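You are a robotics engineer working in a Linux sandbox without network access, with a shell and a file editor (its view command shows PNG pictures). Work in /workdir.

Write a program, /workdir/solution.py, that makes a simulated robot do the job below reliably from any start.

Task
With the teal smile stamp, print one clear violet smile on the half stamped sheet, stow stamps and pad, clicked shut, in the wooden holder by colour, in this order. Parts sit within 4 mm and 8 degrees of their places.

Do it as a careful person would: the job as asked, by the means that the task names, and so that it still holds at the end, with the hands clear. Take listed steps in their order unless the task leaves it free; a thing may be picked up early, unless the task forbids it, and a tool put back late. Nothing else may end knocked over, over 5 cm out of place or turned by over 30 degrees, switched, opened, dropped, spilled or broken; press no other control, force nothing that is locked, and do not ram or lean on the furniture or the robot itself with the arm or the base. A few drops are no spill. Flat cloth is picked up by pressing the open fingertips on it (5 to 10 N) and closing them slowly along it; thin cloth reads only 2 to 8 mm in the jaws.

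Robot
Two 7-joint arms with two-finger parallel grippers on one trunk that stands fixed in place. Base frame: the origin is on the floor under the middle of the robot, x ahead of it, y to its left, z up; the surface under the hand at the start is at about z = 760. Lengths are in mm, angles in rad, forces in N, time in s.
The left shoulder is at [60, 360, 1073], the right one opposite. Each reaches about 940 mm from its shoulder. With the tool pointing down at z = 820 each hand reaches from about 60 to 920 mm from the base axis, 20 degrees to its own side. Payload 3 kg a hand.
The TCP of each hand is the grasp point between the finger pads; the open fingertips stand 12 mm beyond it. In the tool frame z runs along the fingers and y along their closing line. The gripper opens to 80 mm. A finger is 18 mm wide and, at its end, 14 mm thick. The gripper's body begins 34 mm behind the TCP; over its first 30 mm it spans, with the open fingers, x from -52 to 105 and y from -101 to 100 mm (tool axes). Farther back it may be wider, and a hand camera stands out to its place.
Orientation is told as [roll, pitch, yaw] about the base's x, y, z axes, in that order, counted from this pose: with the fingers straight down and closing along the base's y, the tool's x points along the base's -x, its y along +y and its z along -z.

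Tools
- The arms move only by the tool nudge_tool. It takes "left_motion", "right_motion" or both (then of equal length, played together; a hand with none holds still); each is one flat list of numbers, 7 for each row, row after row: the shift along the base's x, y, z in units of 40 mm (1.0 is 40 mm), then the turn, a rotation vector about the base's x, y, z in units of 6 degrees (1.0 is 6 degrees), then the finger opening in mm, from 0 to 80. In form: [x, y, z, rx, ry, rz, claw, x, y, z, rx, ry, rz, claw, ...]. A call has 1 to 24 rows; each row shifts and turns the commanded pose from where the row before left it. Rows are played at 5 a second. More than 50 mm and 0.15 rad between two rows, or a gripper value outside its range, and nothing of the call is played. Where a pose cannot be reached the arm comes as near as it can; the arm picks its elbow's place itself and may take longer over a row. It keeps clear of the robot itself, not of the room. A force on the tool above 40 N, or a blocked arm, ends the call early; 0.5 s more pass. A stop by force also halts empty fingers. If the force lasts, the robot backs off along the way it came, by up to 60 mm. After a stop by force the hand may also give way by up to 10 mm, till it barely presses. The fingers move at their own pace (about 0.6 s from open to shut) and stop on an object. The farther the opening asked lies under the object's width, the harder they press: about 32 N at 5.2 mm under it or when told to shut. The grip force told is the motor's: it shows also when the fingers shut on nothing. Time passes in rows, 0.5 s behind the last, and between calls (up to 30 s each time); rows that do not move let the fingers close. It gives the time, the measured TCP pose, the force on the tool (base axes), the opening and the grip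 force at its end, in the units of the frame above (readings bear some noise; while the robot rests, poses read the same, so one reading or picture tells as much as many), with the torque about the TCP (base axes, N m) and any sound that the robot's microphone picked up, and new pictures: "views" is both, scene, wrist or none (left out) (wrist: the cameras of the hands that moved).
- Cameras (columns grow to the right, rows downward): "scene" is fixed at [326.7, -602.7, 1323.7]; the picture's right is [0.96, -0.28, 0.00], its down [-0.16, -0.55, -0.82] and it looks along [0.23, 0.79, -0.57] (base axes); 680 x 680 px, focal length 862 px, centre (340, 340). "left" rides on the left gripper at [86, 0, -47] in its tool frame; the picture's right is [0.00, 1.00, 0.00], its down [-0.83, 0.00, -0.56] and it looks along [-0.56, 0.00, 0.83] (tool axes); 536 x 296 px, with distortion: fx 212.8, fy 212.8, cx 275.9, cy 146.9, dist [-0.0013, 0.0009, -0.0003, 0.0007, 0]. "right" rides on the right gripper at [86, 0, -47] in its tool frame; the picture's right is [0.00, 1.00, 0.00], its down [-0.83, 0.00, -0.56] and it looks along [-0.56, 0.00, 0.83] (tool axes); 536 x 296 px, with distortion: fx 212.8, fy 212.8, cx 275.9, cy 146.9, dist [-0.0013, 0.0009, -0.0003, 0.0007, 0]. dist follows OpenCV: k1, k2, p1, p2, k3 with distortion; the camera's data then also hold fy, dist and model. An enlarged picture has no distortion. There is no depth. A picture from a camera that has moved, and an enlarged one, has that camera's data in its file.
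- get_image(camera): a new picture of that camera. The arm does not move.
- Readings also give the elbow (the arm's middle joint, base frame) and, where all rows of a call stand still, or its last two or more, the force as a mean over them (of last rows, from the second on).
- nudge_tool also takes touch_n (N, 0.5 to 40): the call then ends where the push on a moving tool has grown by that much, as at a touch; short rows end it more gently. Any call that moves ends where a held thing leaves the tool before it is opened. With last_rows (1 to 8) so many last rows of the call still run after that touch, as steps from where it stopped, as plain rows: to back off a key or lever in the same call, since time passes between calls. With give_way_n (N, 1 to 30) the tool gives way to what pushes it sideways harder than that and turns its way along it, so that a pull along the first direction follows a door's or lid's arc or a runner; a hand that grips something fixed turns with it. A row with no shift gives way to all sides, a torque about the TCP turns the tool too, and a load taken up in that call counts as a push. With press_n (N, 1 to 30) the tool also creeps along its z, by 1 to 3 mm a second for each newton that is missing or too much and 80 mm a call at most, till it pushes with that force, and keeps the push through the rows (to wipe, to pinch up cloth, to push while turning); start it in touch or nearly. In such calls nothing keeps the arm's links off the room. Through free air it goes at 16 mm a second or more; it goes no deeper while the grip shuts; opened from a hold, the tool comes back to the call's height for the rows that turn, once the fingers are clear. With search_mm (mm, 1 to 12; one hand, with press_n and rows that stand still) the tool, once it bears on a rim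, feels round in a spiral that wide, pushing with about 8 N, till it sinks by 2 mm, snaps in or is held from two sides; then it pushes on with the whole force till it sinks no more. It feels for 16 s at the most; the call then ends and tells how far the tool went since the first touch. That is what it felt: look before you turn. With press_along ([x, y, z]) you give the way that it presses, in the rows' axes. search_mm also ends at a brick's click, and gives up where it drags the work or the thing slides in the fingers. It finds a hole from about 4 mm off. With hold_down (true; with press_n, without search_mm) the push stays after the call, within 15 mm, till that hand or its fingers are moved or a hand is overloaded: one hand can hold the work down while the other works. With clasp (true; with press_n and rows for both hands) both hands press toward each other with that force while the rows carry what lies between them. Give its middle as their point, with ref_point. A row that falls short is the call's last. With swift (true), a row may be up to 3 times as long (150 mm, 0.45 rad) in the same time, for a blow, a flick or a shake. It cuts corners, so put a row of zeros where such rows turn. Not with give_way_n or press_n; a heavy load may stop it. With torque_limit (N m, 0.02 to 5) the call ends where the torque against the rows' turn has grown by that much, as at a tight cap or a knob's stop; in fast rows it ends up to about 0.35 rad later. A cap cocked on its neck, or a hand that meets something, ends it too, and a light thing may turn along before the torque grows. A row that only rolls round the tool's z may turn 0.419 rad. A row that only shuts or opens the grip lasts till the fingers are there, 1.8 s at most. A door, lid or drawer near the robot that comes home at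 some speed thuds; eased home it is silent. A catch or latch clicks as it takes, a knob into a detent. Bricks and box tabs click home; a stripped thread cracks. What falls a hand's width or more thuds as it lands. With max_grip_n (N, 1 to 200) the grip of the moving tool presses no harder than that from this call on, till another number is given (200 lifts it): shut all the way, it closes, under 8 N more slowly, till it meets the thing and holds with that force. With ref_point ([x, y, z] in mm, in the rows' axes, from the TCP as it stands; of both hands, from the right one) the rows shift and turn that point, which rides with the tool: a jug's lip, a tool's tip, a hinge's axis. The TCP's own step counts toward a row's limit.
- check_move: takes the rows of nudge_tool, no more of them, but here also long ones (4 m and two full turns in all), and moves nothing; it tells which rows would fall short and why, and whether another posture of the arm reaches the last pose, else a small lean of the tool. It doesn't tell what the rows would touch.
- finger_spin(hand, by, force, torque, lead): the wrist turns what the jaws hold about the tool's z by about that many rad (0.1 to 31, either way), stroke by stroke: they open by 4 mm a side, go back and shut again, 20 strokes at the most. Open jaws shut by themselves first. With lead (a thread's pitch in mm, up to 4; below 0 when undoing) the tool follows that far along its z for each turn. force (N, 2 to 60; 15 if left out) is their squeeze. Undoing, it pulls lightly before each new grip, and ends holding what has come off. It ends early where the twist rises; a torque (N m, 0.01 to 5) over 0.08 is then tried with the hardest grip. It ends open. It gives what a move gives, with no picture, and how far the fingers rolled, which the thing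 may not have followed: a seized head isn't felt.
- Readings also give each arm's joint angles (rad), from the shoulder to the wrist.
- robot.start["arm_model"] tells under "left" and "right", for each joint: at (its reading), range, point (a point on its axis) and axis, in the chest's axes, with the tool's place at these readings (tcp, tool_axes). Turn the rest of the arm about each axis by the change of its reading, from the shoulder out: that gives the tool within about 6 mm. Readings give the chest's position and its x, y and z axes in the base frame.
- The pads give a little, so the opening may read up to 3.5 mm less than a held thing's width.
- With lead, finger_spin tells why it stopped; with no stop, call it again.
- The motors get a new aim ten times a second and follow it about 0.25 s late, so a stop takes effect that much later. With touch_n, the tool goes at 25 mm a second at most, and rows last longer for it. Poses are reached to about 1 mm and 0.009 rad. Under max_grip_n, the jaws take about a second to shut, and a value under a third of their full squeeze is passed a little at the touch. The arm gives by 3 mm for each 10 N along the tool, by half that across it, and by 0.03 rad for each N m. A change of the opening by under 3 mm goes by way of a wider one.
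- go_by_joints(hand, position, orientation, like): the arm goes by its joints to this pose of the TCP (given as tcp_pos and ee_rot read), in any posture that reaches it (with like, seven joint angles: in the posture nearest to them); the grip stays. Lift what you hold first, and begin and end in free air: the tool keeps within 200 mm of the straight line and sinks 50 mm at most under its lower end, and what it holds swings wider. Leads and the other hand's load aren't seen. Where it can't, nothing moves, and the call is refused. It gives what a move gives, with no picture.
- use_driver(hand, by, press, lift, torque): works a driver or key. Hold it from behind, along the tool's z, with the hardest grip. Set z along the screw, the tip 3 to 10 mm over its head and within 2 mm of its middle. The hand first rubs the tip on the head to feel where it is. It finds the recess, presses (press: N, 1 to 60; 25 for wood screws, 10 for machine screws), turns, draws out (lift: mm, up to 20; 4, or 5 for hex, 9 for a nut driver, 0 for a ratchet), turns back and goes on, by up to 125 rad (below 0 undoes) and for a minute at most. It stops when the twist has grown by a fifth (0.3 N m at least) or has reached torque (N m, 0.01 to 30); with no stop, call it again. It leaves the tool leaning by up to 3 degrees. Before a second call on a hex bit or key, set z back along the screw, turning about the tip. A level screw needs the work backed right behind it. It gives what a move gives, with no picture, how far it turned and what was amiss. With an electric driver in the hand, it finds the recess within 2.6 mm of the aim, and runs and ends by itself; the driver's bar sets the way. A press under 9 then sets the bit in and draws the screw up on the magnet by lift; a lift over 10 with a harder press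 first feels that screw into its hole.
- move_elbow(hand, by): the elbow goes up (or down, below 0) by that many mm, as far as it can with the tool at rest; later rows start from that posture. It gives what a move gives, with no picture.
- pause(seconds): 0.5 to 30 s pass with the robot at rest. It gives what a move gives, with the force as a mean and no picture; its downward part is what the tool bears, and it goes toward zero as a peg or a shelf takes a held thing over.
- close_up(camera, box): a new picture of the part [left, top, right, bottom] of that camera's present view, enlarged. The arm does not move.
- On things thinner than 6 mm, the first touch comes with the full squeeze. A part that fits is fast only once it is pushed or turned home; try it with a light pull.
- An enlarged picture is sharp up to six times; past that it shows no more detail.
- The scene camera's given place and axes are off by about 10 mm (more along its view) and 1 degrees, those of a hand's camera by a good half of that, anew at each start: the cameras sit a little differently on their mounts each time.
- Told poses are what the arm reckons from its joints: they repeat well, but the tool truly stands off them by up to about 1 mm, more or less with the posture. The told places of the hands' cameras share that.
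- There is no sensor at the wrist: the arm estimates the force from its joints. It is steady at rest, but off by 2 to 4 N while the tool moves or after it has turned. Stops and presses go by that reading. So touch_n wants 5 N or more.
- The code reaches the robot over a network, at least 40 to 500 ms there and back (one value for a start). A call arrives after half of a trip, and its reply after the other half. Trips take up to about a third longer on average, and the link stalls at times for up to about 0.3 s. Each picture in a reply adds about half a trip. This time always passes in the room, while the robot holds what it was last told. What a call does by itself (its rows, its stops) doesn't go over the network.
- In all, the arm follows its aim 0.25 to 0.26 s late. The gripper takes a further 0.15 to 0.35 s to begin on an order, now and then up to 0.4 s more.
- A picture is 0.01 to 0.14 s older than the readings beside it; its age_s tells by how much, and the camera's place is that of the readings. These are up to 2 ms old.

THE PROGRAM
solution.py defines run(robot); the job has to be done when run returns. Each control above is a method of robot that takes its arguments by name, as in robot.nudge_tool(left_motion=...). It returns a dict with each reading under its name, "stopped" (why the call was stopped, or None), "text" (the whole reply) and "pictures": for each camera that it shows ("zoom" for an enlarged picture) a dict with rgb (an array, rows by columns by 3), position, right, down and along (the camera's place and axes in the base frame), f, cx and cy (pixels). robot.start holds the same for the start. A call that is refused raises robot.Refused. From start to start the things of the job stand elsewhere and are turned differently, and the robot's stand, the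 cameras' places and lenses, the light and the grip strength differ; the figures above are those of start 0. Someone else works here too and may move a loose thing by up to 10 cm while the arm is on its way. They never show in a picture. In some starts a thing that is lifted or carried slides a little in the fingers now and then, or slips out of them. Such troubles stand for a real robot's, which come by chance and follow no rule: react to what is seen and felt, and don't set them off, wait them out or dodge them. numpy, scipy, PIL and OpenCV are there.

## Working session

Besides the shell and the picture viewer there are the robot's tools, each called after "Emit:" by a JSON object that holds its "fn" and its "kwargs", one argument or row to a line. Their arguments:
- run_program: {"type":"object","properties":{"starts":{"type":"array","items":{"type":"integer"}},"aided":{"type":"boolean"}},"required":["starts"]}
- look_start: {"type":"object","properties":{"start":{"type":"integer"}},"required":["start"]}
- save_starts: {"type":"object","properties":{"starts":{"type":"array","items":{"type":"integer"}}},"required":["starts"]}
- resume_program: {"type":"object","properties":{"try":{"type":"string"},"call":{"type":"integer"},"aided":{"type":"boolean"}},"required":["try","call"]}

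Start 0 reads:
t: 0.0
left_tcp_pos: [426.8, 230.0, 1095.9]
left_ee_rot: [0.0, 0.0, 0.0]
left_ft_force: [0.0, 0.0, 0.0]
left_wrist_torque: [0.0, 0.0, 0.0]
left_width: 80.1
left_gripper_force: 0.0
left_joint angles: [0.15, -0.517, 0.173, 2.512, 0.093, 1.141, 0.26]
left_elbow: [-27.0, 358.9, 1387.9]
right_tcp_pos: [620.4, -123.8, 1023.9]
right_ee_rot: [0.0, 0.0, 0.0]
right_ft_force: [0.0, 0.0, 0.0]
right_wrist_torque: [0.0, 0.0, 0.0]
right_width: 80.1
right_gripper_force: 0.1
right_joint angles: [0.298, 0.223, 0.108, 1.902, -0.028, 1.016, 0.417]
right_elbow: [201.1, -307.9, 1363.1]
chest position: [-0.1, -0.2, 1073.0]
chest axes: [[1.0, 0.0, 0.0], [0.0, 1.0, 0.0], [0.0, 0.0, 1.0]]
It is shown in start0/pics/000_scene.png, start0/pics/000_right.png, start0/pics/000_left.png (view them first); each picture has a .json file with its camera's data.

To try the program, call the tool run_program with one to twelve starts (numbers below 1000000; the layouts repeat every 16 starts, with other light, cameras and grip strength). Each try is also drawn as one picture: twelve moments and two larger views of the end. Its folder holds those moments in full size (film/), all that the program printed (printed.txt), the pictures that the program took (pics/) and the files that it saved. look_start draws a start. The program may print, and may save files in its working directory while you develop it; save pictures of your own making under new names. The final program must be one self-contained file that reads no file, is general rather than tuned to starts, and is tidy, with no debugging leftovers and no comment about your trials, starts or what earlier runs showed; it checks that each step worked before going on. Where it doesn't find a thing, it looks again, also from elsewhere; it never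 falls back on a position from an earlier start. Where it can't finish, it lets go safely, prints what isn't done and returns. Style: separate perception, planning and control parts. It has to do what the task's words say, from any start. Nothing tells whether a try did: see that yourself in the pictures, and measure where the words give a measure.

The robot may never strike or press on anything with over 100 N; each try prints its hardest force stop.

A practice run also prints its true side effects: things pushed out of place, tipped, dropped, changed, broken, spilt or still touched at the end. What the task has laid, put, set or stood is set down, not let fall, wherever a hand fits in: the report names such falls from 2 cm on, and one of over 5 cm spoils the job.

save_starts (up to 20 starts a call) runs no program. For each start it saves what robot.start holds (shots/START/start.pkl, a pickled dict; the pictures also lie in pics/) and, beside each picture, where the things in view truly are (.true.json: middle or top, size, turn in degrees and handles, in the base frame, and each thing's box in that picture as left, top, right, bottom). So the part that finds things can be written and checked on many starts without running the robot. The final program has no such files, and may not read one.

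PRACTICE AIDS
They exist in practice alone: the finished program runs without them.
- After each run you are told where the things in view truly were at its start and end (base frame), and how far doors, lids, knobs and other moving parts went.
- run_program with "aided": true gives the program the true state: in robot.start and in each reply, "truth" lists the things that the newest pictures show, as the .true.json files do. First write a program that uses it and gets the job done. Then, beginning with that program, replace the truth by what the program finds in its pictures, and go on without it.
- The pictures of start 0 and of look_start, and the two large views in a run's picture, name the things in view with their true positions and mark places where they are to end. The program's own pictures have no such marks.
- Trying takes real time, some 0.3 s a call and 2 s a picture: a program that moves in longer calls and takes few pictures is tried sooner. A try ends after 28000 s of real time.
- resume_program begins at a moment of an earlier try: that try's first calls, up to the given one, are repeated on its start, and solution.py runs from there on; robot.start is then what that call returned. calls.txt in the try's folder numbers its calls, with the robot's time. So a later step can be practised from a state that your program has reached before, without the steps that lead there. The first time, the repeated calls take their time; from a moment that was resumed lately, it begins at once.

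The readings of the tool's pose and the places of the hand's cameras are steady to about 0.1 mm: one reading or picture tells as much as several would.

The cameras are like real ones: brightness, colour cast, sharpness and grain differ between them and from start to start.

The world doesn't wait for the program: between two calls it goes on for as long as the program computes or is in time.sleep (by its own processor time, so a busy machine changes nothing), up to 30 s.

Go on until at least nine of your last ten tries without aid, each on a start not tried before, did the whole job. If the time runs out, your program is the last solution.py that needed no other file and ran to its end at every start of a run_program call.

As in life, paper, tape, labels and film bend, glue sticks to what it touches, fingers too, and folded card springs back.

```bash
cd /workdir; ls -laR . | head -50; cat start0/pics/*.json; nproc; free -g
```

```text
.:
total 16
drwxr-xr-x  4 agent agent 4096 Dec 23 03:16 .
drwxr-xr-x 22 root  root  4096 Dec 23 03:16 ..
drwxr-xr-x  2 agent agent 4096 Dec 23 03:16 pics
drwxr-xr-x  3 agent agent 4096 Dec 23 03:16 start0

./pics:
total 8
drwxr-xr-x 2 agent agent 4096 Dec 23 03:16 .
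drwxr-xr-x 4 agent agent 4096 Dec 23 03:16 ..

./start0:
total 12
drwxr-xr-x 3 agent agent 4096 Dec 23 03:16 .
drwxr-xr-x 4 agent agent 4096 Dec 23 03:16 ..
drwxr-xr-x 2 agent agent 4096 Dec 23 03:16 pics

./start0/pics:
total 1044
drwxr-xr-x 2 agent agent   4096 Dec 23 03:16 .
drwxr-xr-x 3 agent agent   4096 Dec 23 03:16 ..
-rw-r--r-- 1 agent agent    273 Jan  1  1970 000_left.json
-rw-r--r-- 1 agent agent 243523 Jan  1  1970 000_left.png
-rw-r--r-- 1 agent agent    272 Jan  1  1970 000_right.json
-rw-r--r-- 1 agent agent 232393 Jan  1  1970 000_right.png
-rw-r--r-- 1 agent agent    196 Jan  1  1970 000_scene.json
-rw-r--r-- 1 agent agent 568218 Jan  1  1970 000_scene.png
{"position": [341.2, 230.5, 1142.8], "right": [-0.0003, 1.0, 0.0008], "down": [0.8278, -0.0002, 0.5611], "along": [0.5611, 0.0008, -0.8278], "f": 212.8, "cx": 275.9, "cy": 146.9, "fy": 212.8, "dist": [-0.0013, 0.0009, -0.0003, 0.0007, 0], "model": "radial", "age_s": 0.037}{"position": [534.1, -123.5, 1070.5], "right": [-0.0003, 1.0, 0.0012], "down": [0.828, -0.0004, 0.5608], "along": [0.5608, 0.0012, -0.828], "f": 212.8, "cx": 275.9, "cy": 146.9, "fy": 212.8, "dist": [-0.0013, 0.0009, -0.0003, 0.0007, 0], "model": "radial", "age_s": 0.019}{"position": [326.7, -602.7, 1323.7], "right": [0.9591, -0.283, 0.0], "down": [-0.1616, -0.5479, -0.8208], "along": [0.2322, 0.7872, -0.5713], "f": 862.0, "cx": 340.0, "cy": 340.0, "age_s": 0.097}2
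               total        used        free      shared  buff/cache   available
Mem:               3           0           3           0           0           3
Swap:              0           0           0
```

View /workdir/start0/pics/000_scene.png

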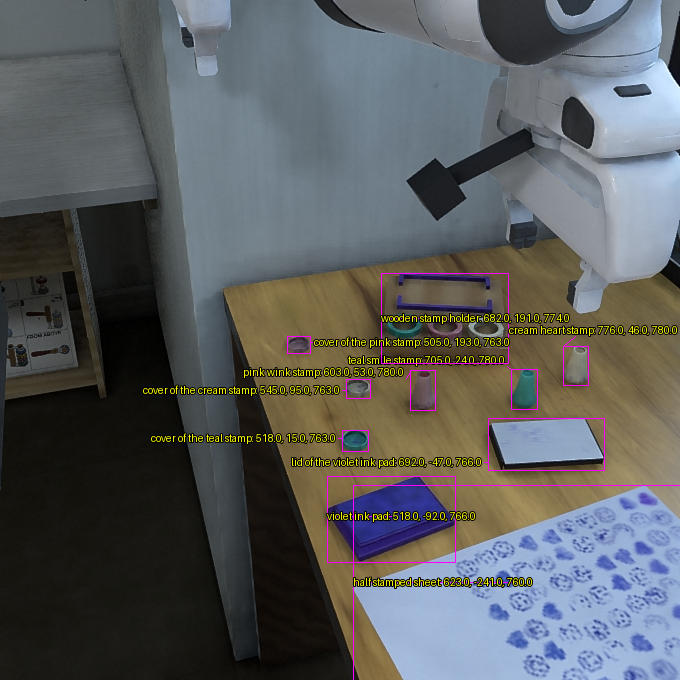

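View /workdir/start0/pics/000_right.png

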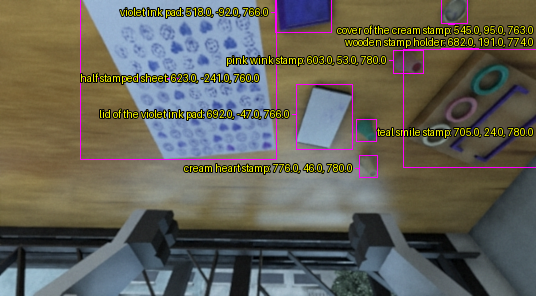

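View /workdir/start0/pics/000_left.png

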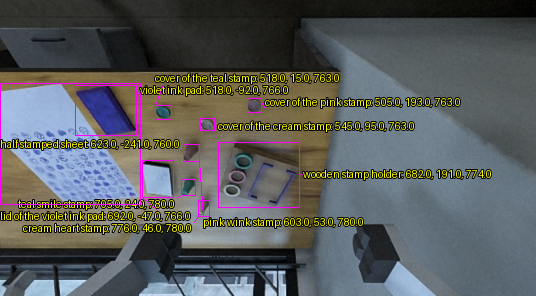

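Emit:
{"fn": "save_starts", "kwargs": {
  "starts": [0,1,2,3,4,5,6,7,8,9,10,11,12,13,14,15]
}}

```text
shots/0: start.pkl, pics/000_scene.true.json, pics/000_right.true.json, pics/000_left.true.json
shots/1: start.pkl, pics/000_scene.true.json, pics/000_right.true.json, pics/000_left.true.json
shots/2: start.pkl, pics/000_scene.true.json, pics/000_right.true.json, pics/000_left.true.json
shots/3: start.pkl, pics/000_scene.true.json, pics/000_right.true.json, pics/000_left.true.json
shots/4: start.pkl, pics/000_scene.true.json, pics/000_right.true.json, pics/000_left.true.json
shots/5: start.pkl, pics/000_scene.true.json, pics/000_right.true.json, pics/000_left.true.json
shots/6: start.pkl, pics/000_scene.true.json, pics/000_right.true.json, pics/000_left.true.json
shots/7: start.pkl, pics/000_scene.true.json, pics/000_right.true.json, pics/000_left.true.json
shots/8: start.pkl, pics/000_scene.true.json, pics/000_right.true.json, pics/000_left.true.json
shots/9: start.pkl, pics/000_scene.true.json, pics/000_right.true.json, pics/000_left.true.json
shots/10: start.pkl, pics/000_scene.true.json, pics/000_right.true.json, pics/000_left.true.json
shots/11: start.pkl, pics/000_scene.true.json, pics/000_right.true.json, pics/000_left.true.json
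shots/12: start.pkl, pics/000_scene.true.json, pics/000_right.true.json, pics/000_left.true.json
shots/13: start.pkl, pics/000_scene.true.json, pics/000_right.true.json, pics/000_left.true.json
shots/14: start.pkl, pics/000_scene.true.json, pics/000_right.true.json, pics/000_left.true.json
shots/15: start.pkl, pics/000_scene.true.json, pics/000_right.true.json, pics/000_left.true.json
```

Emit:
{"fn": "look_start", "kwargs": {
  "start": 1
}}

```text
t: 0.0
left_tcp_pos: [464.6, 139.2, 1055.4]
left_ee_rot: [0.0, 0.0, 0.0]
left_ft_force: [0.0, 0.0, 0.0]
left_wrist_torque: [0.0, 0.0, 0.0]
left_width: 79.9
left_gripper_force: 0.1
left_joint angles: [0.361, -0.243, 0.133, 2.379, 0.038, 1.004, 0.469]
left_elbow: [58.8, 349.0, 1398.9]
right_tcp_pos: [539.9, -329.0, 1008.7]
right_ee_rot: [0.0, 0.0, 0.002]
right_ft_force: [0.0, 0.0, 0.0]
right_wrist_torque: [0.0, 0.0, 0.0]
right_width: 79.9
right_gripper_force: 0.1
right_joint angles: [0.009, -0.12, 0.056, 2.381, 0.01, 0.88, 0.056]
right_elbow: [103.9, -355.0, 1396.9]
chest position: [0.1, -0.1, 1073.2]
chest axes: [[1.0, 0.0, 0.0], [0.0, 1.0, 0.0], [0.0, 0.0, 1.0]]
pictures: runs/002_start1/pics/000_scene.png, runs/002_start1/pics/000_right.png, runs/002_start1/pics/000_left.png
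```

```bash
cd /workdir; ls shots/0 shots/0/pics; cat shots/0/pics/000_scene.true.json; echo; python3 -c "
import pickle
d=pickle.load(open('shots/0/start.pkl','rb'))
for k,v in d.items():
    if k=='pictures':
        for c,p in v.items(): print(c,{a:(b if a!='rgb' else b.shape) for a,b in p.items()})
    else: print(k,v)
"; python3 -c "import cv2,scipy,numpy,sys;print(cv2.__version__,scipy.__version__,numpy.__version__,sys.version)"; pip list 2>/dev/null
```

```text
shots/0:
pics
start.pkl

shots/0/pics:
000_left.json
000_left.png
000_left.true.json
000_right.json
000_right.png
000_right.true.json
000_scene.json
000_scene.png
000_scene.true.json
{"time_s": 0.0, "things": [{"name": "teal smile stamp", "centre": [705.0, 24.0, 780.0], "size": [26.0, 25.0, 40.0], "yaw": -113.0, "tilt": 0, "foot_top_z": [760.0, 800.0], "box": [511, 369, 537, 409]}, {"name": "half stamped sheet", "centre": [623.0, -241.0, 760.0], "corners": [[784.0, -327.0, 760.0], [758.0, -119.0, 761.0], [463.0, -155.0, 760.0], [489.0, -364.0, 760.0]], "top_z": 761.0, "own_corners": [[463.0, -155.0, 760.0], [489.0, -364.0, 760.0], [784.0, -327.0, 760.0], [758.0, -119.0, 761.0]], "lies_open": 1.0, "box": [353, 485, 680, 680]}, {"name": "wooden stamp holder", "centre": [682.0, 191.0, 774.0], "size": [150.0, 140.0, 28.0], "yaw": -112.0, "tilt": 0, "foot_top_z": [760.0, 788.0], "box": [381, 273, 508, 363]}, {"name": "violet ink pad", "centre": [518.0, -92.0, 766.0], "size": [64.0, 95.0, 12.0], "yaw": 100.0, "tilt": 0, "foot_top_z": [760.0, 772.0], "box": [327, 476, 455, 562]}, {"name": "cover of the teal stamp", "centre": [518.0, 15.0, 763.0], "size": [26.0, 26.0, 6.0], "yaw": 7.0, "tilt": 0, "foot_top_z": [760.0, 766.0], "box": [342, 430, 368, 451]}, {"name": "cover of the pink stamp", "centre": [505.0, 193.0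, 763.0], "size": [26.0, 26.0, 6.0], "yaw": 86.0, "tilt": 0, "foot_top_z": [760.0, 766.0], "box": [287, 336, 310, 353]}, {"name": "cover of the cream stamp", "centre": [545.0, 95.0, 763.0], "size": [26.0, 26.0, 6.0], "yaw": 87.0, "tilt": 0, "foot_top_z": [760.0, 766.0], "box": [346, 379, 370, 398]}, {"name": "lid of the violet ink pad", "centre": [692.0, -47.0, 766.0], "size": [60.0, 99.0, 12.0], "yaw": -102.0, "tilt": 0, "foot_top_z": [760.0, 772.0], "box": [488, 418, 604, 470]}, {"name": "pink wink stamp", "centre": [603.0, 53.0, 780.0], "size": [26.0, 25.0, 40.0], "yaw": 87.0, "tilt": 0, "foot_top_z": [760.0, 800.0], "box": [410, 370, 435, 410]}, {"name": "cream heart stamp", "centre": [776.0, 46.0, 780.0], "size": [26.0, 25.0, 40.0], "yaw": -21.0, "tilt": 0, "foot_top_z": [760.0, 800.0], "box": [563, 346, 588, 385]}]}
stopped None
text t: 0.0
left_tcp_pos: [426.8, 230.0, 1095.9]
left_ee_rot: [0.0, 0.0, 0.0]
left_ft_force: [0.0, 0.0, 0.0]
left_wrist_torque: [0.0, 0.0, 0.0]
left_width: 80.1
left_gripper_force: 0.0
left_joint angles: [0.15, -0.517, 0.173, 2.512, 0.093, 1.141, 0.26]
left_elbow: [-27.0, 358.9, 1387.9]
right_tcp_pos: [620.4, -123.8, 1023.9]
right_ee_rot: [0.0, 0.0, 0.0]
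right_ft_force: [0.0, 0.0, 0.0]
right_wrist_torque: [0.0, 0.0, 0.0]
right_width: 80.1
right_gripper_force: 0.1
right_joint angles: [0.298, 0.223, 0.108, 1.902, -0.028, 1.016, 0.417]
right_elbow: [201.1, -307.9, 1363.1]
chest position: [-0.1, -0.2, 1073.0]
chest axes: [[1.0, 0.0, 0.0], [0.0, 1.0, 0.0], [0.0, 0.0, 1.0]]
t 0.0
left_tcp_pos [426.8, 230.0, 1095.9]
left_ee_rot [0.0, 0.0, 0.0]
left_ft_force [0.0, 0.0, 0.0]
left_wrist_torque [0.0, 0.0, 0.0]
left_width 80.1
left_gripper_force 0.0
left_joint angles [0.15, -0.517, 0.173, 2.512, 0.093, 1.141, 0.26]
left_elbow [-27.0, 358.9, 1387.9]
right_tcp_pos [620.4, -123.8, 1023.9]
right_ee_rot [0.0, 0.0, 0.0]
right_ft_force [0.0, 0.0, 0.0]
right_wrist_torque [0.0, 0.0, 0.0]
right_width 80.1
right_gripper_force 0.1
right_joint angles [0.298, 0.223, 0.108, 1.902, -0.028, 1.016, 0.417]
right_elbow [201.1, -307.9, 1363.1]
chest position [-0.1, -0.2, 1073.0]
chest axes [[1.0, 0.0, 0.0], [0.0, 1.0, 0.0], [0.0, 0.0, 1.0]]
scene {'position': array([ 326.7, -602.7, 1323.7]), 'right': array([ 0.9591, -0.283 ,  0.    ]), 'down': array([-0.1616, -0.5479, -0.8208]), 'along': array([ 0.2322,  0.7872, -0.5713]), 'f': 862.0, 'cx': 340.0, 'cy': 340.0, 'age_s': 0.097, 'rgb': (680, 680, 3)}
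right {'position': array([ 534.1, -123.5, 1070.5]), 'right': array([-3.0e-04,  1.0e+00,  1.2e-03]), 'down': array([ 8.280e-01, -4.000e-04,  5.608e-01]), 'along': array([ 0.5608,  0.0012, -0.828 ]), 'f': 212.8, 'cx': 275.9, 'cy': 146.9, 'fy': 212.8, 'dist': array([-0.0013,  0.0009, -0.0003,  0.0007,  0.    ]), 'model': 'radial', 'age_s': 0.019, 'rgb': (296, 536, 3)}
left {'position': array([ 341.2,  230.5, 1142.8]), 'right': array([-3.e-04,  1.e+00,  8.e-04]), 'down': array([ 8.278e-01, -2.000e-04,  5.611e-01]), 'along': array([ 5.611e-01,  8.000e-04, -8.278e-01]), 'f': 212.8, 'cx': 275.9, 'cy': 146.9, 'fy': 212.8, 'dist': array([-0.0013,  0.0009, -0.0003,  0.0007,  0.    ]), 'model': 'radial', 'age_s': 0.037, 'rgb': (296, 536, 3)}
arm_model {'left': {'at': [0.1494, -0.51732, 0.17209, 2.51188, 0.0932, 1.14197, 0.26005], 'range': [[-2.86234, 2.86234], [-1.72788, 1.72788], [-2.86234, 2.86234], [0.10472, 3.03687], [-2.86234, 2.86234], [-0.57596, 3.12414], [-3.64774, 2.07694]], 'point': [[60.0, 360.0, 0.0], [60.0, 360.0, 0.0], [-94.5, 383.3, 274.7], [-26.8, 358.8, 314.9], [341.7, 252.6, 230.0], [341.7, 252.6, 230.0], [426.8, 229.9, 123.0]], 'axis': [[0.0, 0.0, -1.0], [0.1489, 0.9889, 0.0], [0.489, -0.0736, -0.8692], [0.2939, 0.9521, 0.0847], [-0.8789, 0.2343, 0.4156], [0.2576, 0.9662, 0.0], [-0.0003, 0.0, 1.0]], 'slides': [False, False, False, False, False, False, False], 'tcp': [426.8, 229.9, 23.0], 'tool_axes': [[-1.0, 0.0005, -0.0003], [0.0005, 1.0, 0.0], [0.0003, 0.0, -1.0]]}, 'right': {'at': [0.29758, 0.22358, 0.10786, 1.90276, -0.02775, 1.01631, 0.41783], 'range': [[-2.86234, 2.86234], [-1.72788, 1.72788], [-2.86234, 2.86234], [0.10472, 3.03687], [-2.86234, 2.86234], [-0.57596, 3.12414], [-3.64774, 2.07694]], 'point': [[60.0, -360.0, 0.0], [60.0, -360.0, 0.0], [127.0, -339.5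, 308.1], [200.8, -307.5, 290.0], [539.9, -159.6, 158.1], [539.9, -159.6, 158.1], [620.4, -123.9, 51.1]], 'axis': [[0.0, 0.0, 1.0], [-0.2932, 0.956, 0.0], [0.2119, 0.065, 0.9751], [-0.3918, 0.9197, 0.0239], [0.7774, 0.3448, -0.5261], [-0.4053, 0.9142, 0.0003], [0.0002, 0.0004, -1.0]], 'slides': [False, False, False, False, False, False, False], 'tcp': [620.4, -123.9, -48.9], 'tool_axes': [[-1.0, 0.0005, -0.0002], [0.0005, 1.0, 0.0004], [0.0002, 0.0004, -1.0]]}}
4.12.0 1.16.1 2.3.5 3.13.15 (main, Aug  5 2026, 12:25:43) [GCC 15.3.0]
```

```bash
cd /workdir; mkdir -p v; cat > mont.py <<'E'
import pickle,numpy as np,cv2
for g in range(4):
    ims=[]
    for s in range(4*g,4*g+4):
        d=pickle.load(open(f'shots/{s}/start.pkl','rb'))
        im=d['pictures']['scene']['rgb'][:,:,::-1].copy()
        cv2.putText(im,str(s),(10,30),0,1,(0,255,255),2)
        ims.append(im)
    cv2.imwrite(f'v/scene{g}.png',np.vstack([np.hstack(ims[:2]),np.hstack(ims[2:])]))
E
python3 mont.py
```

```text
(no output)
```

View /workdir/v/scene0.png

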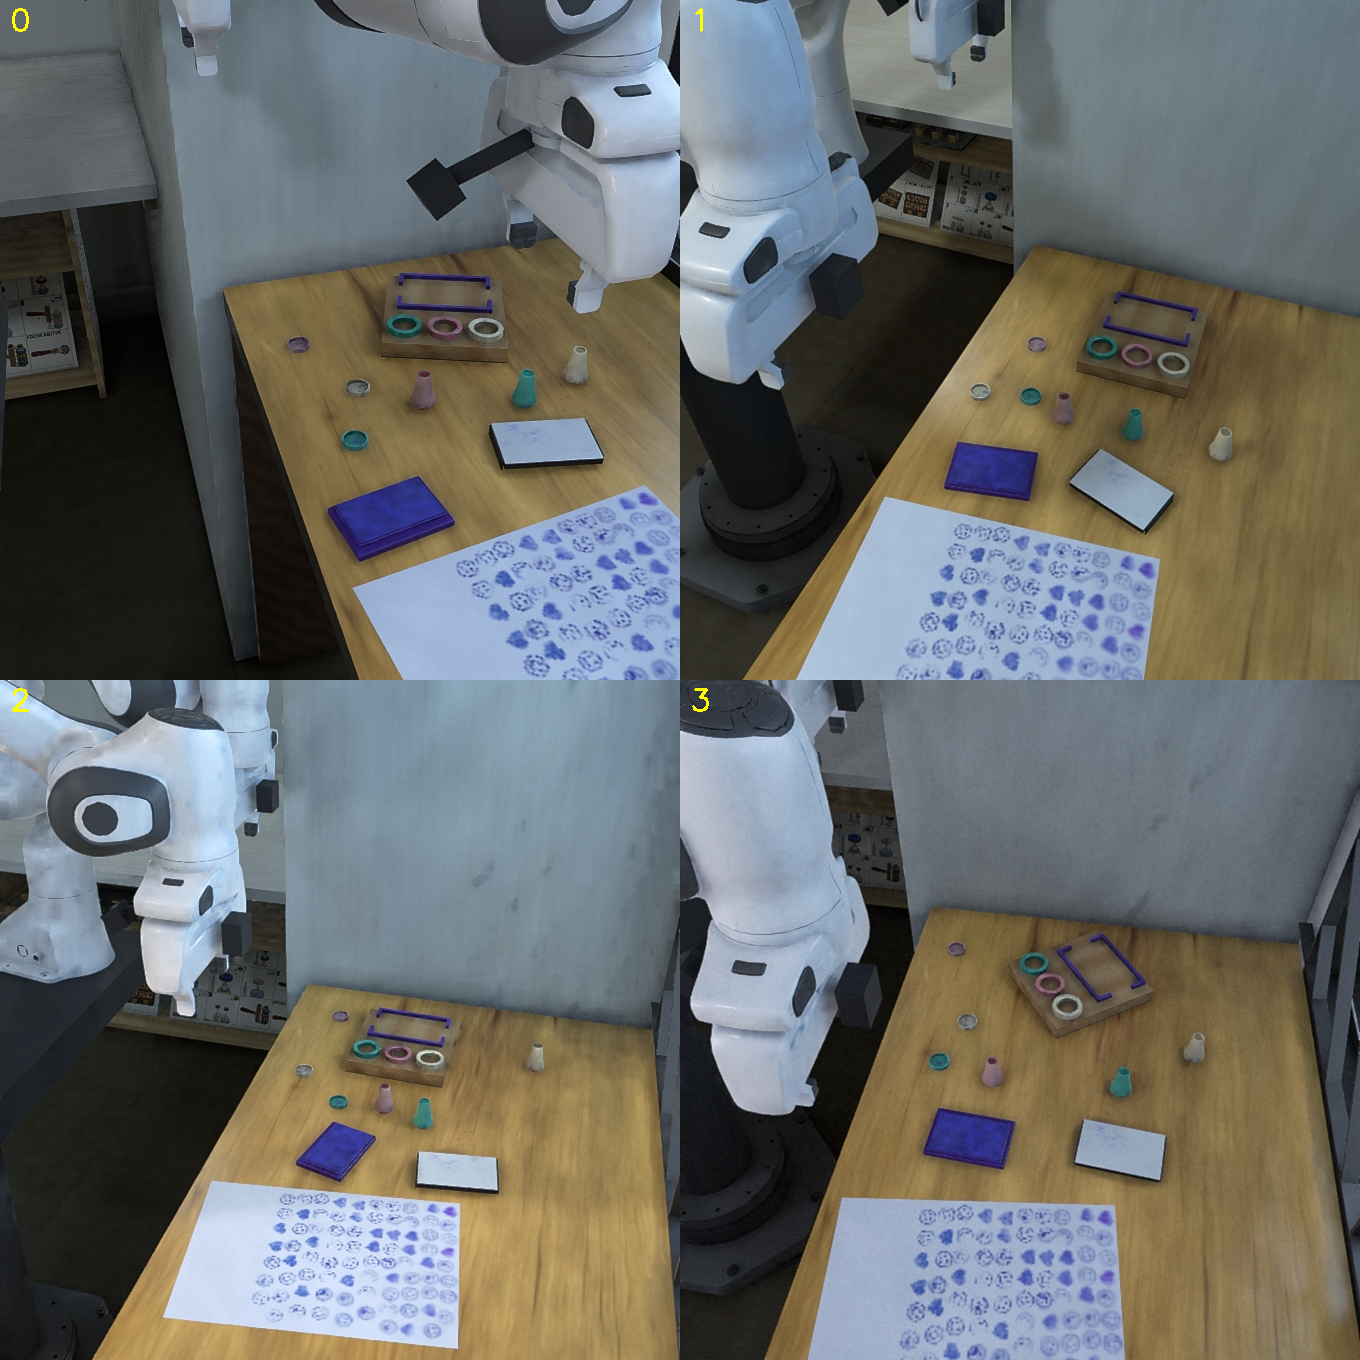

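View /workdir/v/scene1.png

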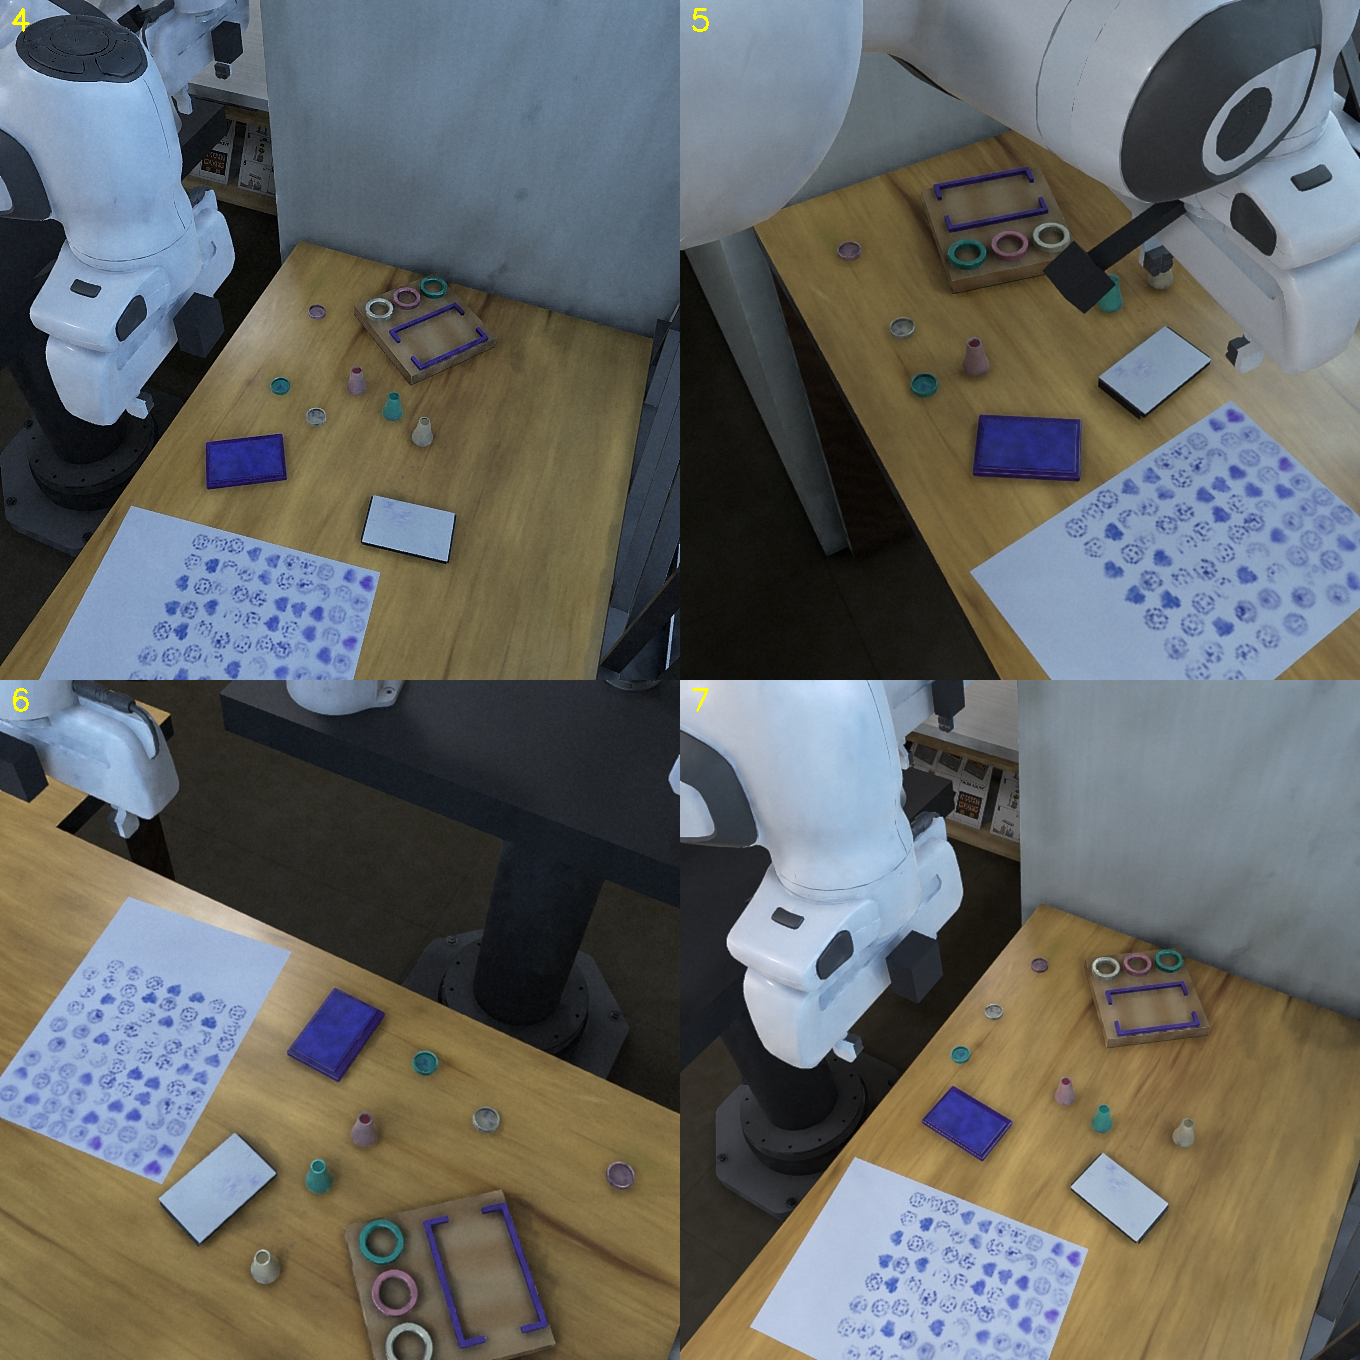

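```bash
cd /workdir; cat > lay.py <<'E'
import pickle,numpy as np,json,glob
short={'teal smile stamp':'Ts','pink wink stamp':'Ps','cream heart stamp':'Cs','cover of the teal stamp':'Tc','cover of the pink stamp':'Pc','cover of the cream stamp':'Cc','violet ink pad':'pad','lid of the violet ink pad':'lid','wooden stamp holder':'hold','half stamped sheet':'sheet'}
for s in range(16):
    T={}
    for f in glob.glob(f'shots/{s}/pics/*.true.json'):
        for t in json.load(open(f))['things']: T[short.get(t['name'],t['name'])]=t
    d=pickle.load(open(f'shots/{s}/start.pkl','rb'))
    print(s,' '.join(f"{k}({T[k]['centre'][0]:.0f},{T[k]['centre'][1]:.0f}"+(f",{T[k]['yaw']:.0f})" if k in('pad','lid','hold') else ')') for k in short.values() if k in T),'z',T['pad']['foot_top_z'],[k for k in T if k not in short.values()])
    p=d['pictures']
    print('   L',d['left_tcp_pos'],'R',d['right_tcp_pos'],'cam',p['scene']['position'],p['scene']['f'],p['scene']['rgb'].shape,p['right']['f'],p['right']['rgb'].shape,np.round(p['right']['position']-d['right_tcp_pos']),d['chest position'])
E
python3 lay.py
```

```text
0 Ts(705,24) Ps(603,53) Cs(776,46) Tc(518,15) Pc(505,193) Cc(545,95) pad(518,-92,100) lid(692,-47,-102) hold(682,191,-112) sheet(623,-241) z [760.0, 772.0] []
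   L [426.8, 230.0, 1095.9] R [620.4, -123.8, 1023.9] cam [ 326.7 -602.7 1323.7] 862.0 (680, 680, 3) 212.8 (296, 536, 3) [-86.   0.  47.] [-0.1, -0.2, 1073.0]
1 Ts(789,-122) Ps(705,-128) Cs(889,-113) Tc(657,-111) Pc(630,-20) Cc(596,-127) pad(658,-233,-78) lid(798,-207,-108) hold(762,31,-88) sheet(723,-391) z [760.0, 772.0] []
   L [464.6, 139.2, 1055.4] R [539.9, -329.0, 1008.7] cam [ 879.8 -681.3 1410.8] 720.3 (680, 680, 3) 212.8 (296, 536, 3) [-86.   0.  47.] [0.1, -0.1, 1073.2]
2 Ts(741,19) Ps(685,38) Cs(874,192) Tc(623,36) Pc(572,256) Cc(558,96) pad(645,-65,-15) lid(798,-73,-83) hold(685,187,-92) sheet(673,-241) z [760.0, 772.0] []
   L [432.1, 220.2, 1051.5] R [506.5, -122.9, 1015.5] cam [ 855.3 -953.9 1499.3] 934.1 (680, 680, 3) 212.8 (296, 536, 3) [-85.  -0.  46.] [0.1, 0.0, 1073.0]
3 Ts(805,-163) Ps(647,-172) Cs(893,-95) Tc(576,-155) Pc(553,55) Cc(597,-83) pad(636,-260,-93) lid(809,-253,-95) hold(736,10,-144) sheet(673,-441) z [760.0, 772.0] []
   L [401.7, 84.7, 1055.7] R [544.2, -355.8, 1025.7] cam [ 754.9 -728.  1486.3] 732.1 (680, 680, 3) 212.8 (296, 536, 3) [-86.  -0.  47.] [0.2, 0.1, 1073.1]
4 Ts(748,-116) Ps(690,-96) Cs(795,-138) Tc(597,-132) Pc(586,11) Cc(660,-159) pad(608,-252,-59) lid(820,-262,-81) hold(738,39,142) sheet(673,-441) z [760.0, 772.0] []
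   L [401.7, 86.3, 1039.3] R [602.9, -327.1, 1030.2] cam [ 887.3 -635.1 1504.4] 711.0 (680, 680, 3) 212.8 (296, 536, 3) [-86.   0.  47.] [0.0, 0.1, 1073.0]
5 Ts(774,39) Ps(616,32) Cs(838,41) Tc(563,37) Pc(571,243) Cc(575,113) pad(614,-74,-123) lid(762,-59,-76) hold(726,191,-103) sheet(673,-241) z [760.0, 772.0] []
   L [404.4, 268.1, 1085.5] R [673.0, -189.8, 1034.0] cam [ 371.  -500.7 1476.6] 934.1 (680, 680, 3) 212.8 (296, 536, 3) [-85.   0.  46.] [-0.0, -0.1, 1072.9]
6 Ts(732,11) Ps(669,25) Cs(828,12) Tc(568,40) Pc(586,256) Cc(595,121) pad(583,-57,-92) lid(786,-68,-105) hold(763,157,-47) sheet(673,-241) z [760.0, 772.0] []
   L [416.4, 248.7, 1038.8] R [645.2, -256.1, 1053.5] cam [ 996.5  202.4 1558.4] 867.5 (680, 680, 3) 212.8 (296, 536, 3) [-86.  -0.  47.] [-0.2, -0.0, 1073.0]
7 Ts(754,-72) Ps(696,-58) Cs(848,-41) Tc(544,-67) Pc(558,126) Cc(545,17) pad(607,-150,-95) lid(812,-150,-103) hold(717,141,128) sheet(673,-341) z [760.0, 772.0] []
   L [382.4, 149.7, 1062.0] R [612.7, -240.0, 1093.2] cam [ 898.5 -487.9 1525. ] 704.6 (680, 680, 3) 212.8 (296, 536, 3) [-85.  -0.  46.] [0.1, 0.0, 1072.8]
8 Ts(771,66) Ps(638,68) Cs(859,185) Tc(513,88) Pc(490,243) Cc(510,160) pad(573,3,-96) lid(754,-6,-81) hold(677,186,-92) sheet(623,-191) z [760.0, 772.0] []
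   L [408.9, 261.1, 1090.0] R [672.8, -153.3, 1091.7] cam [ 865.  -989.8 2061.7] 934.1 (680, 680, 3) 212.8 (296, 536, 3) [-86.  -0.  47.] [-0.1, 0.1, 1073.0]
9 Ts(749,-72) Ps(669,-74) Cs(873,-50) Tc(605,-57) Pc(600,99) Cc(557,15) pad(589,-144,-93) lid(735,-144,-90) hold(754,50,-104) sheet(673,-341) z [760.0, 772.0] []
   L [376.1, 164.7, 1058.3] R [574.9, -222.9, 1094.8] cam [ 570.2 -701.6 1439.9] 782.0 (680, 680, 3) 212.8 (296, 536, 3) [-85.  -0.  47.] [0.0, 0.0, 1072.9]
10 Ts(741,37) Ps(683,44) Cs(813,57) Tc(596,26) Pc(671,281) Cc(541,13) pad(633,-59,-105) lid(789,-59,-99) hold(694,162,-95) sheet(673,-241) z [760.0, 772.0] []
   L [425.8, 232.6, 1055.3] R [535.9, -176.6, 1085.0] cam [ 843.8 -566.2 1366.5] 753.7 (680, 680, 3) 212.8 (296, 536, 3) [-86.   0.  47.] [-0.1, -0.0, 1073.1]
11 Ts(751,-72) Ps(665,-85) Cs(875,-75) Tc(586,-60) Pc(550,147) Cc(585,19) pad(571,-167,-136) lid(745,-166,70) hold(781,81,90) sheet(673,-341) z [760.0, 772.0] []
   L [462.4, 147.4, 1083.2] R [581.3, -203.5, 1074.1] cam [ 745.1 -601.  1475.7] 739.3 (680, 680, 3) 212.8 (296, 536, 3) [-86.  -0.  47.] [-0.1, -0.1, 1073.1]
12 Ts(732,208) Ps(625,195) Cs(880,224) Tc(528,169) Pc(497,273) Cc(552,271) pad(553,96,-98) lid(723,112,-89) hold(710,343,-148) sheet(623,-91) z [760.0, 772.0] []
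   L [408.6, 361.6, 1089.8] R [484.6, 6.7, 1036.1] cam [ 847.8 -208.5 1551.4] 724.3 (680, 680, 3) 212.8 (296, 536, 3) [-86.   0.  47.] [-0.1, 0.1, 1073.1]
13 Ts(738,-3) Ps(659,10) Cs(835,-40) Tc(574,2) Pc(679,234) Cc(595,46) pad(585,-112,-76) lid(744,-122,-81) hold(782,127,-90) sheet(673,-291) z [760.0, 772.0] []
   L [415.3, 250.3, 1056.1] R [521.0, -214.6, 1105.6] cam [ 906.9 -543.3 1434.6] 729.0 (680, 680, 3) 212.8 (296, 536, 3) [-86.   0.  47.] [0.0, 0.0, 1072.8]
14 Ts(776,24) Ps(698,28) Cs(882,20) Tc(552,142) Pc(572,277) Cc(612,165) pad(618,-58,-61) lid(745,-68,1) hold(739,178,-104) sheet(673,-241) z [760.0, 772.0] []
   L [417.1, 247.6, 1077.5] R [589.2, -200.1, 1044.1] cam [ 938.7 -497.4 1419.2] 738.5 (680, 680, 3) 212.8 (296, 536, 3) [-86.  -0.  47.] [-0.1, -0.0, 1073.2]
15 Ts(697,23) Ps(640,49) Cs(753,66) Tc(544,18) Pc(531,209) Cc(551,91) pad(577,-68,-112) lid(734,-78,-98) hold(701,230,-10) sheet(623,-241) z [760.0, 772.0] []
   L [338.5, 232.2, 1034.0] R [603.8, -220.3, 1027.3] cam [ 892.3 -355.4 1513.3] 736.5 (680, 680, 3) 212.8 (296, 536, 3) [-86.   0.  47.] [0.1, 0.0, 1072.9]
```

```bash
cd /workdir; cat > base_x.py <<'E'
import numpy as np, cv2, pickle, time
from scipy.spatial.transform import Rotation as Rot
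R0=np.diag([-1.,1,-1])
SHORT={'teal smile stamp':'Ts','pink wink stamp':'Ps','cream heart stamp':'Cs','cover of the teal stamp':'Tc','cover of the pink stamp':'Pc','cover of the cream stamp':'Cc','violet ink pad':'pad','lid of the violet ink pad':'lid','wooden stamp holder':'hold','half stamped sheet':'sheet'}
def ori(yaw,lean=0):
    return Rot.from_euler('z',yaw,degrees=True).as_matrix()@Rot.from_euler('y',-lean,degrees=True).as_matrix()@R0
class X:
    def __init__(s,robot):
        s.r=robot; s.last=robot.start; s.T={}; s.log=[]; s.take(robot.start)
        s.p={h:np.array(s.last[h+'_tcp_pos']) for h in('left','right')}
        s.R={h:s.rot(h) for h in('left','right')}
        s.w={h:80 for h in('left','right')}
    def rot(s,h): return Rot.from_euler('xyz',s.last[h+'_ee_rot']).as_matrix()@R0
    def take(s,r,tag=''):
        if 'left_tcp_pos' in r: s.last=r
        tr=r.get('truth')
        if tr:
            if isinstance(tr,dict): tr=tr.get('things',[])
            for t in tr: s.T[SHORT.get(t['name'],t['name'])]=t
        s.log.append((tag,r))
        return r
    def sync(s,h):
        s.p[h]=np.array(s.last[h+'_tcp_pos']); s.R[h]=s.rot(h)
    def go(s,h,p=None,R=None,w=None,step=35,n=None,tail=0,show=False,**k):
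        p=s.p[h] if p is None else np.array(p,float); R=s.R[h] if R is None else R
        if w is not None: s.w[h]=w
        d=p-s.p[h]; rv=Rot.from_matrix(R@s.R[h].T).as_rotvec()
        n=n or max(1,int(np.ceil(max(np.linalg.norm(d)/step,np.linalg.norm(rv)/0.13))))
        rows=[list(d/n/40)+list(np.degrees(rv)/n/6)+[s.w[h]]]*n+[[0]*6+[s.w[h]]]*tail
        for i in range(0,len(rows),24):
            r=s.take(s.r.nudge_tool(**{h+'_motion':[float(v) for q in rows[i:i+24] for v in q]},**k))
            if r['stopped']: break
        s.p[h]=p; s.R[h]=R
        if r['stopped'] or 'press_n' in k: s.sync(h)
        if show: print(r['text'])
        else: print(h,'t',r['t'],'aim',np.round(p,1),'at',r[h+'_tcp_pos'],r[h+'_ee_rot'],'F',r[h+'_ft_force'],'w',r[h+'_width'],r[h+'_gripper_force'],r['stopped'],{a:b for a,b in r.items() if not a.startswith(('left','right','chest')) and a not in('t','text','stopped','pictures','truth')})
        return r
    def img(s,c,tag=''): return s.take(s.r.get_image(camera=c),tag)['pictures'][c]
    def zoom(s,c,pic,P,half,tag=''):
        d=np.array(P)-pic['position']; z=d@pic['along']; u=pic['cx']+pic['f']*(d@pic['right'])/z; v=pic['cy']+pic['f']*(d@pic['down'])/z
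        r=half*pic['f']/z; H,W=pic['rgb'].shape[:2]
        box=[int(max(0,u-r)),int(max(0,v-r)),int(min(W,u+r)),int(min(H,v+r))]
        return s.take(s.r.close_up(camera=c,box=box),tag)
    def save(s): pickle.dump(s.log,open('log.pkl','wb'))
E
cat base_x.py > solution.py; cat >> solution.py <<'E'
def run(robot):
    x=X(robot); print(type(robot.start['truth']))
    sc=robot.start['pictures']['scene']
    for k,h in(('Ts',35),('Tc',30),('pad',70),('lid',70),('hold',100)):
        r=x.zoom('scene',sc,x.T[k]['centre'],h,k)
    print(r['text']); print({a:(b if a!='rgb' else b.shape) for a,b in r['pictures']['zoom'].items()}); print(r.keys())
    for k,h in(('Tc',25),('pad',70),('lid',70),('Ts',30)):
        c=np.array(x.T[k]['centre'])
        x.go('right',[c[0]+10,c[1],850],ori(0))
        p=x.img('right',k)
        r=x.zoom('right',p,c,h,k)
    print(r['text']); print({a:(b if a!='rgb' else b.shape) for a,b in r['pictures']['zoom'].items()}); print(r.keys())
    r=robot.check_move(right_motion=[4,0,0,0,0,0,80]); print(r)
    x.go('right',[600,-100,1000],show=True)
    x.save()
E
```

```text
(no output)
```

Emit:
{"fn": "run_program", "kwargs": {
  "starts": [0],
  "aided": true
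}}

```text
start 0: the program ran to its end; ended at 10 s after 19 calls; force stops 0; side effects: none; picture: runs/003_start0/film.png
truly, at the start (base frame, mm): teal smile stamp middle [705.0, 24.0, 780.0], turned -113.0 degrees; half stamped sheet middle [623.0, -241.0, 760.0], its own corners [[463.0, -155.0, 760.0], [489.0, -364.0, 760.0], [784.0, -327.0, 760.0], [758.0, -119.0, 761.0]], 100% lying open; wooden stamp holder middle [682.0, 191.0, 774.0], turned -112.0 degrees; violet ink pad middle [518.0, -92.0, 766.0], turned 100.0 degrees; cover of the teal stamp middle [518.0, 15.0, 763.0], turned 7.0 degrees; cover of the pink stamp middle [505.0, 193.0, 763.0], turned 86.0 degrees; cover of the cream stamp middle [545.0, 95.0, 763.0], turned 87.0 degrees; lid of the violet ink pad middle [692.0, -47.0, 766.0], turned -102.0 degrees; pink wink stamp middle [603.0, 53.0, 780.0], turned 87.0 degrees; cream heart stamp middle [776.0, 46.0, 780.0], turned -21.0 degrees
truly, at the end (base frame, mm): teal smile stamp middle [705.0, 24.0, 780.0], turned -113.0 degrees; half stamped sheet middle [623.0, -241.0, 760.0], its own corners [[463.0, -155.0, 760.0], [489.0, -364.0, 760.0], [784.0, -327.0, 760.0], [758.0, -119.0, 761.0]], 100% lying open; wooden stamp holder middle [682.0, 191.0, 774.0], turned -112.0 degrees; violet ink pad middle [518.0, -92.0, 766.0], turned 100.0 degrees; cover of the teal stamp middle [518.0, 15.0, 763.0], turned 7.0 degrees; cover of the pink stamp middle [505.0, 193.0, 763.0], turned 86.0 degrees; cover of the cream stamp middle [545.0, 95.0, 763.0], turned 87.0 degrees; lid of the violet ink pad middle [692.0, -47.0, 766.0], turned -102.0 degrees; pink wink stamp middle [603.0, 53.0, 780.0], turned 87.0 degrees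; cream heart stamp middle [776.0, 46.0, 780.0], turned -21.0 degrees
 posture reaches the last pose from here)', 'truth': [{'name': 'teal smile stamp', 'centre': [705.0, 24.0, 780.0], 'size': [26.0, 25.0, 40.0], 'yaw': -113.0, 'tilt': 0, 'foot_top_z': [760.0, 800.0]}, {'name': 'half stamped sheet', 'centre': [623.0, -241.0, 760.0], 'corners': [[784.0, -327.0, 760.0], [758.0, -119.0, 761.0], [463.0, -155.0, 760.0], [489.0, -364.0, 760.0]], 'top_z': 761.0, 'own_corners': [[463.0, -155.0, 760.0], [489.0, -364.0, 760.0], [784.0, -327.0, 760.0], [758.0, -119.0, 761.0]], 'lies_open': 1.0}, {'name': 'wooden stamp holder', 'centre': [682.0, 191.0, 774.0], 'size': [150.0, 140.0, 28.0], 'yaw': -112.0, 'tilt': 0, 'foot_top_z': [760.0, 788.0]}, {'name': 'violet ink pad', 'centre': [518.0, -92.0, 766.0], 'size': [64.0, 95.0, 12.0], 'yaw': 100.0, 'tilt': 0, 'foot_top_z': [760.0, 772.0]}, {'name': 'cover of the teal stamp', 'centre': [518.0, 15.0, 763.0], 'size': [26.0, 26.0, 6.0], 'yaw': 7.0, 'tilt': 0, 'foot_top_z': [760.0, 766.0]}, {'name': 'cover of the pink stamp', 'centre': [505.0, 193.0, 763.0], 'size': [26.0, 26.0, 6.0], 'yaw': 86.0, 'tilt': 0, 'foot_top_z': [760.0, 766.0]}, {'name': 'cover of the cream stamp', 'centre': [545.0, 95.0, 763.0], 'size': [26.0, 26.0, 6.0], 'yaw': 87.0, 'tilt': 0, 'foot_top_z': [760.0, 766.0]}, {'name': 'lid of the violet ink pad', 'centre': [692.0, -47.0, 766.0], 'size': [60.0, 99.0, 12.0], 'yaw': -102.0, 'tilt': 0, 'foot_top_z': [760.0, 772.0]}, {'name': 'pink wink stamp', 'centre': [603.0, 53.0, 780.0], 'size': [26.0, 25.0, 40.0], 'yaw': 87.0, 'tilt': 0, 'foot_top_z': [760.0, 800.0]}, {'name': 'cream heart stamp', 'centre': [776.0, 46.0, 780.0], 'size': [26.0, 25.0, 40.0], 'yaw': -21.0, 'tilt': 0, 'foot_top_z': [760.0, 800.0]}], 'pictures': {}}
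t: 9.8
left_tcp_pos: [426.6, 229.9, 1096.0]
left_ee_rot: [0.0, 0.0, 0.0]
left_ft_force: [-0.6, -0.5, -0.2]
left_wrist_torque: [0.1, -0.07, -0.04]
left_width: 80.1
left_gripper_force: 0.0
left_joint angles: [0.15, -0.517, 0.173, 2.512, 0.093, 1.141, 0.26]
left_elbow: [-27.0, 358.9, 1387.9]
right_tcp_pos: [599.5, -100.5, 999.8]
right_ee_rot: [0.002, -0.002, 0.0]
right_ft_force: [-1.1, 2.6, -0.6]
right_wrist_torque: [-0.28, -0.15, 0.03]
right_width: 80.1
right_gripper_force: 0.0
right_joint angles: [0.325, 0.225, 0.129, 1.969, -0.035, 0.949, 0.473]
right_elbow: [198.8, -301.9, 1362.9]
right joints allow a turn about the tool's z of: [1.571, -4.189]
chest position: [-0.3, -0.3, 1073.0]
chest axes: [[1.0, -0.0001, 0.0001], [0.0001, 1.0, 0.0], [-0.0001, 0.0, 1.0]]
```

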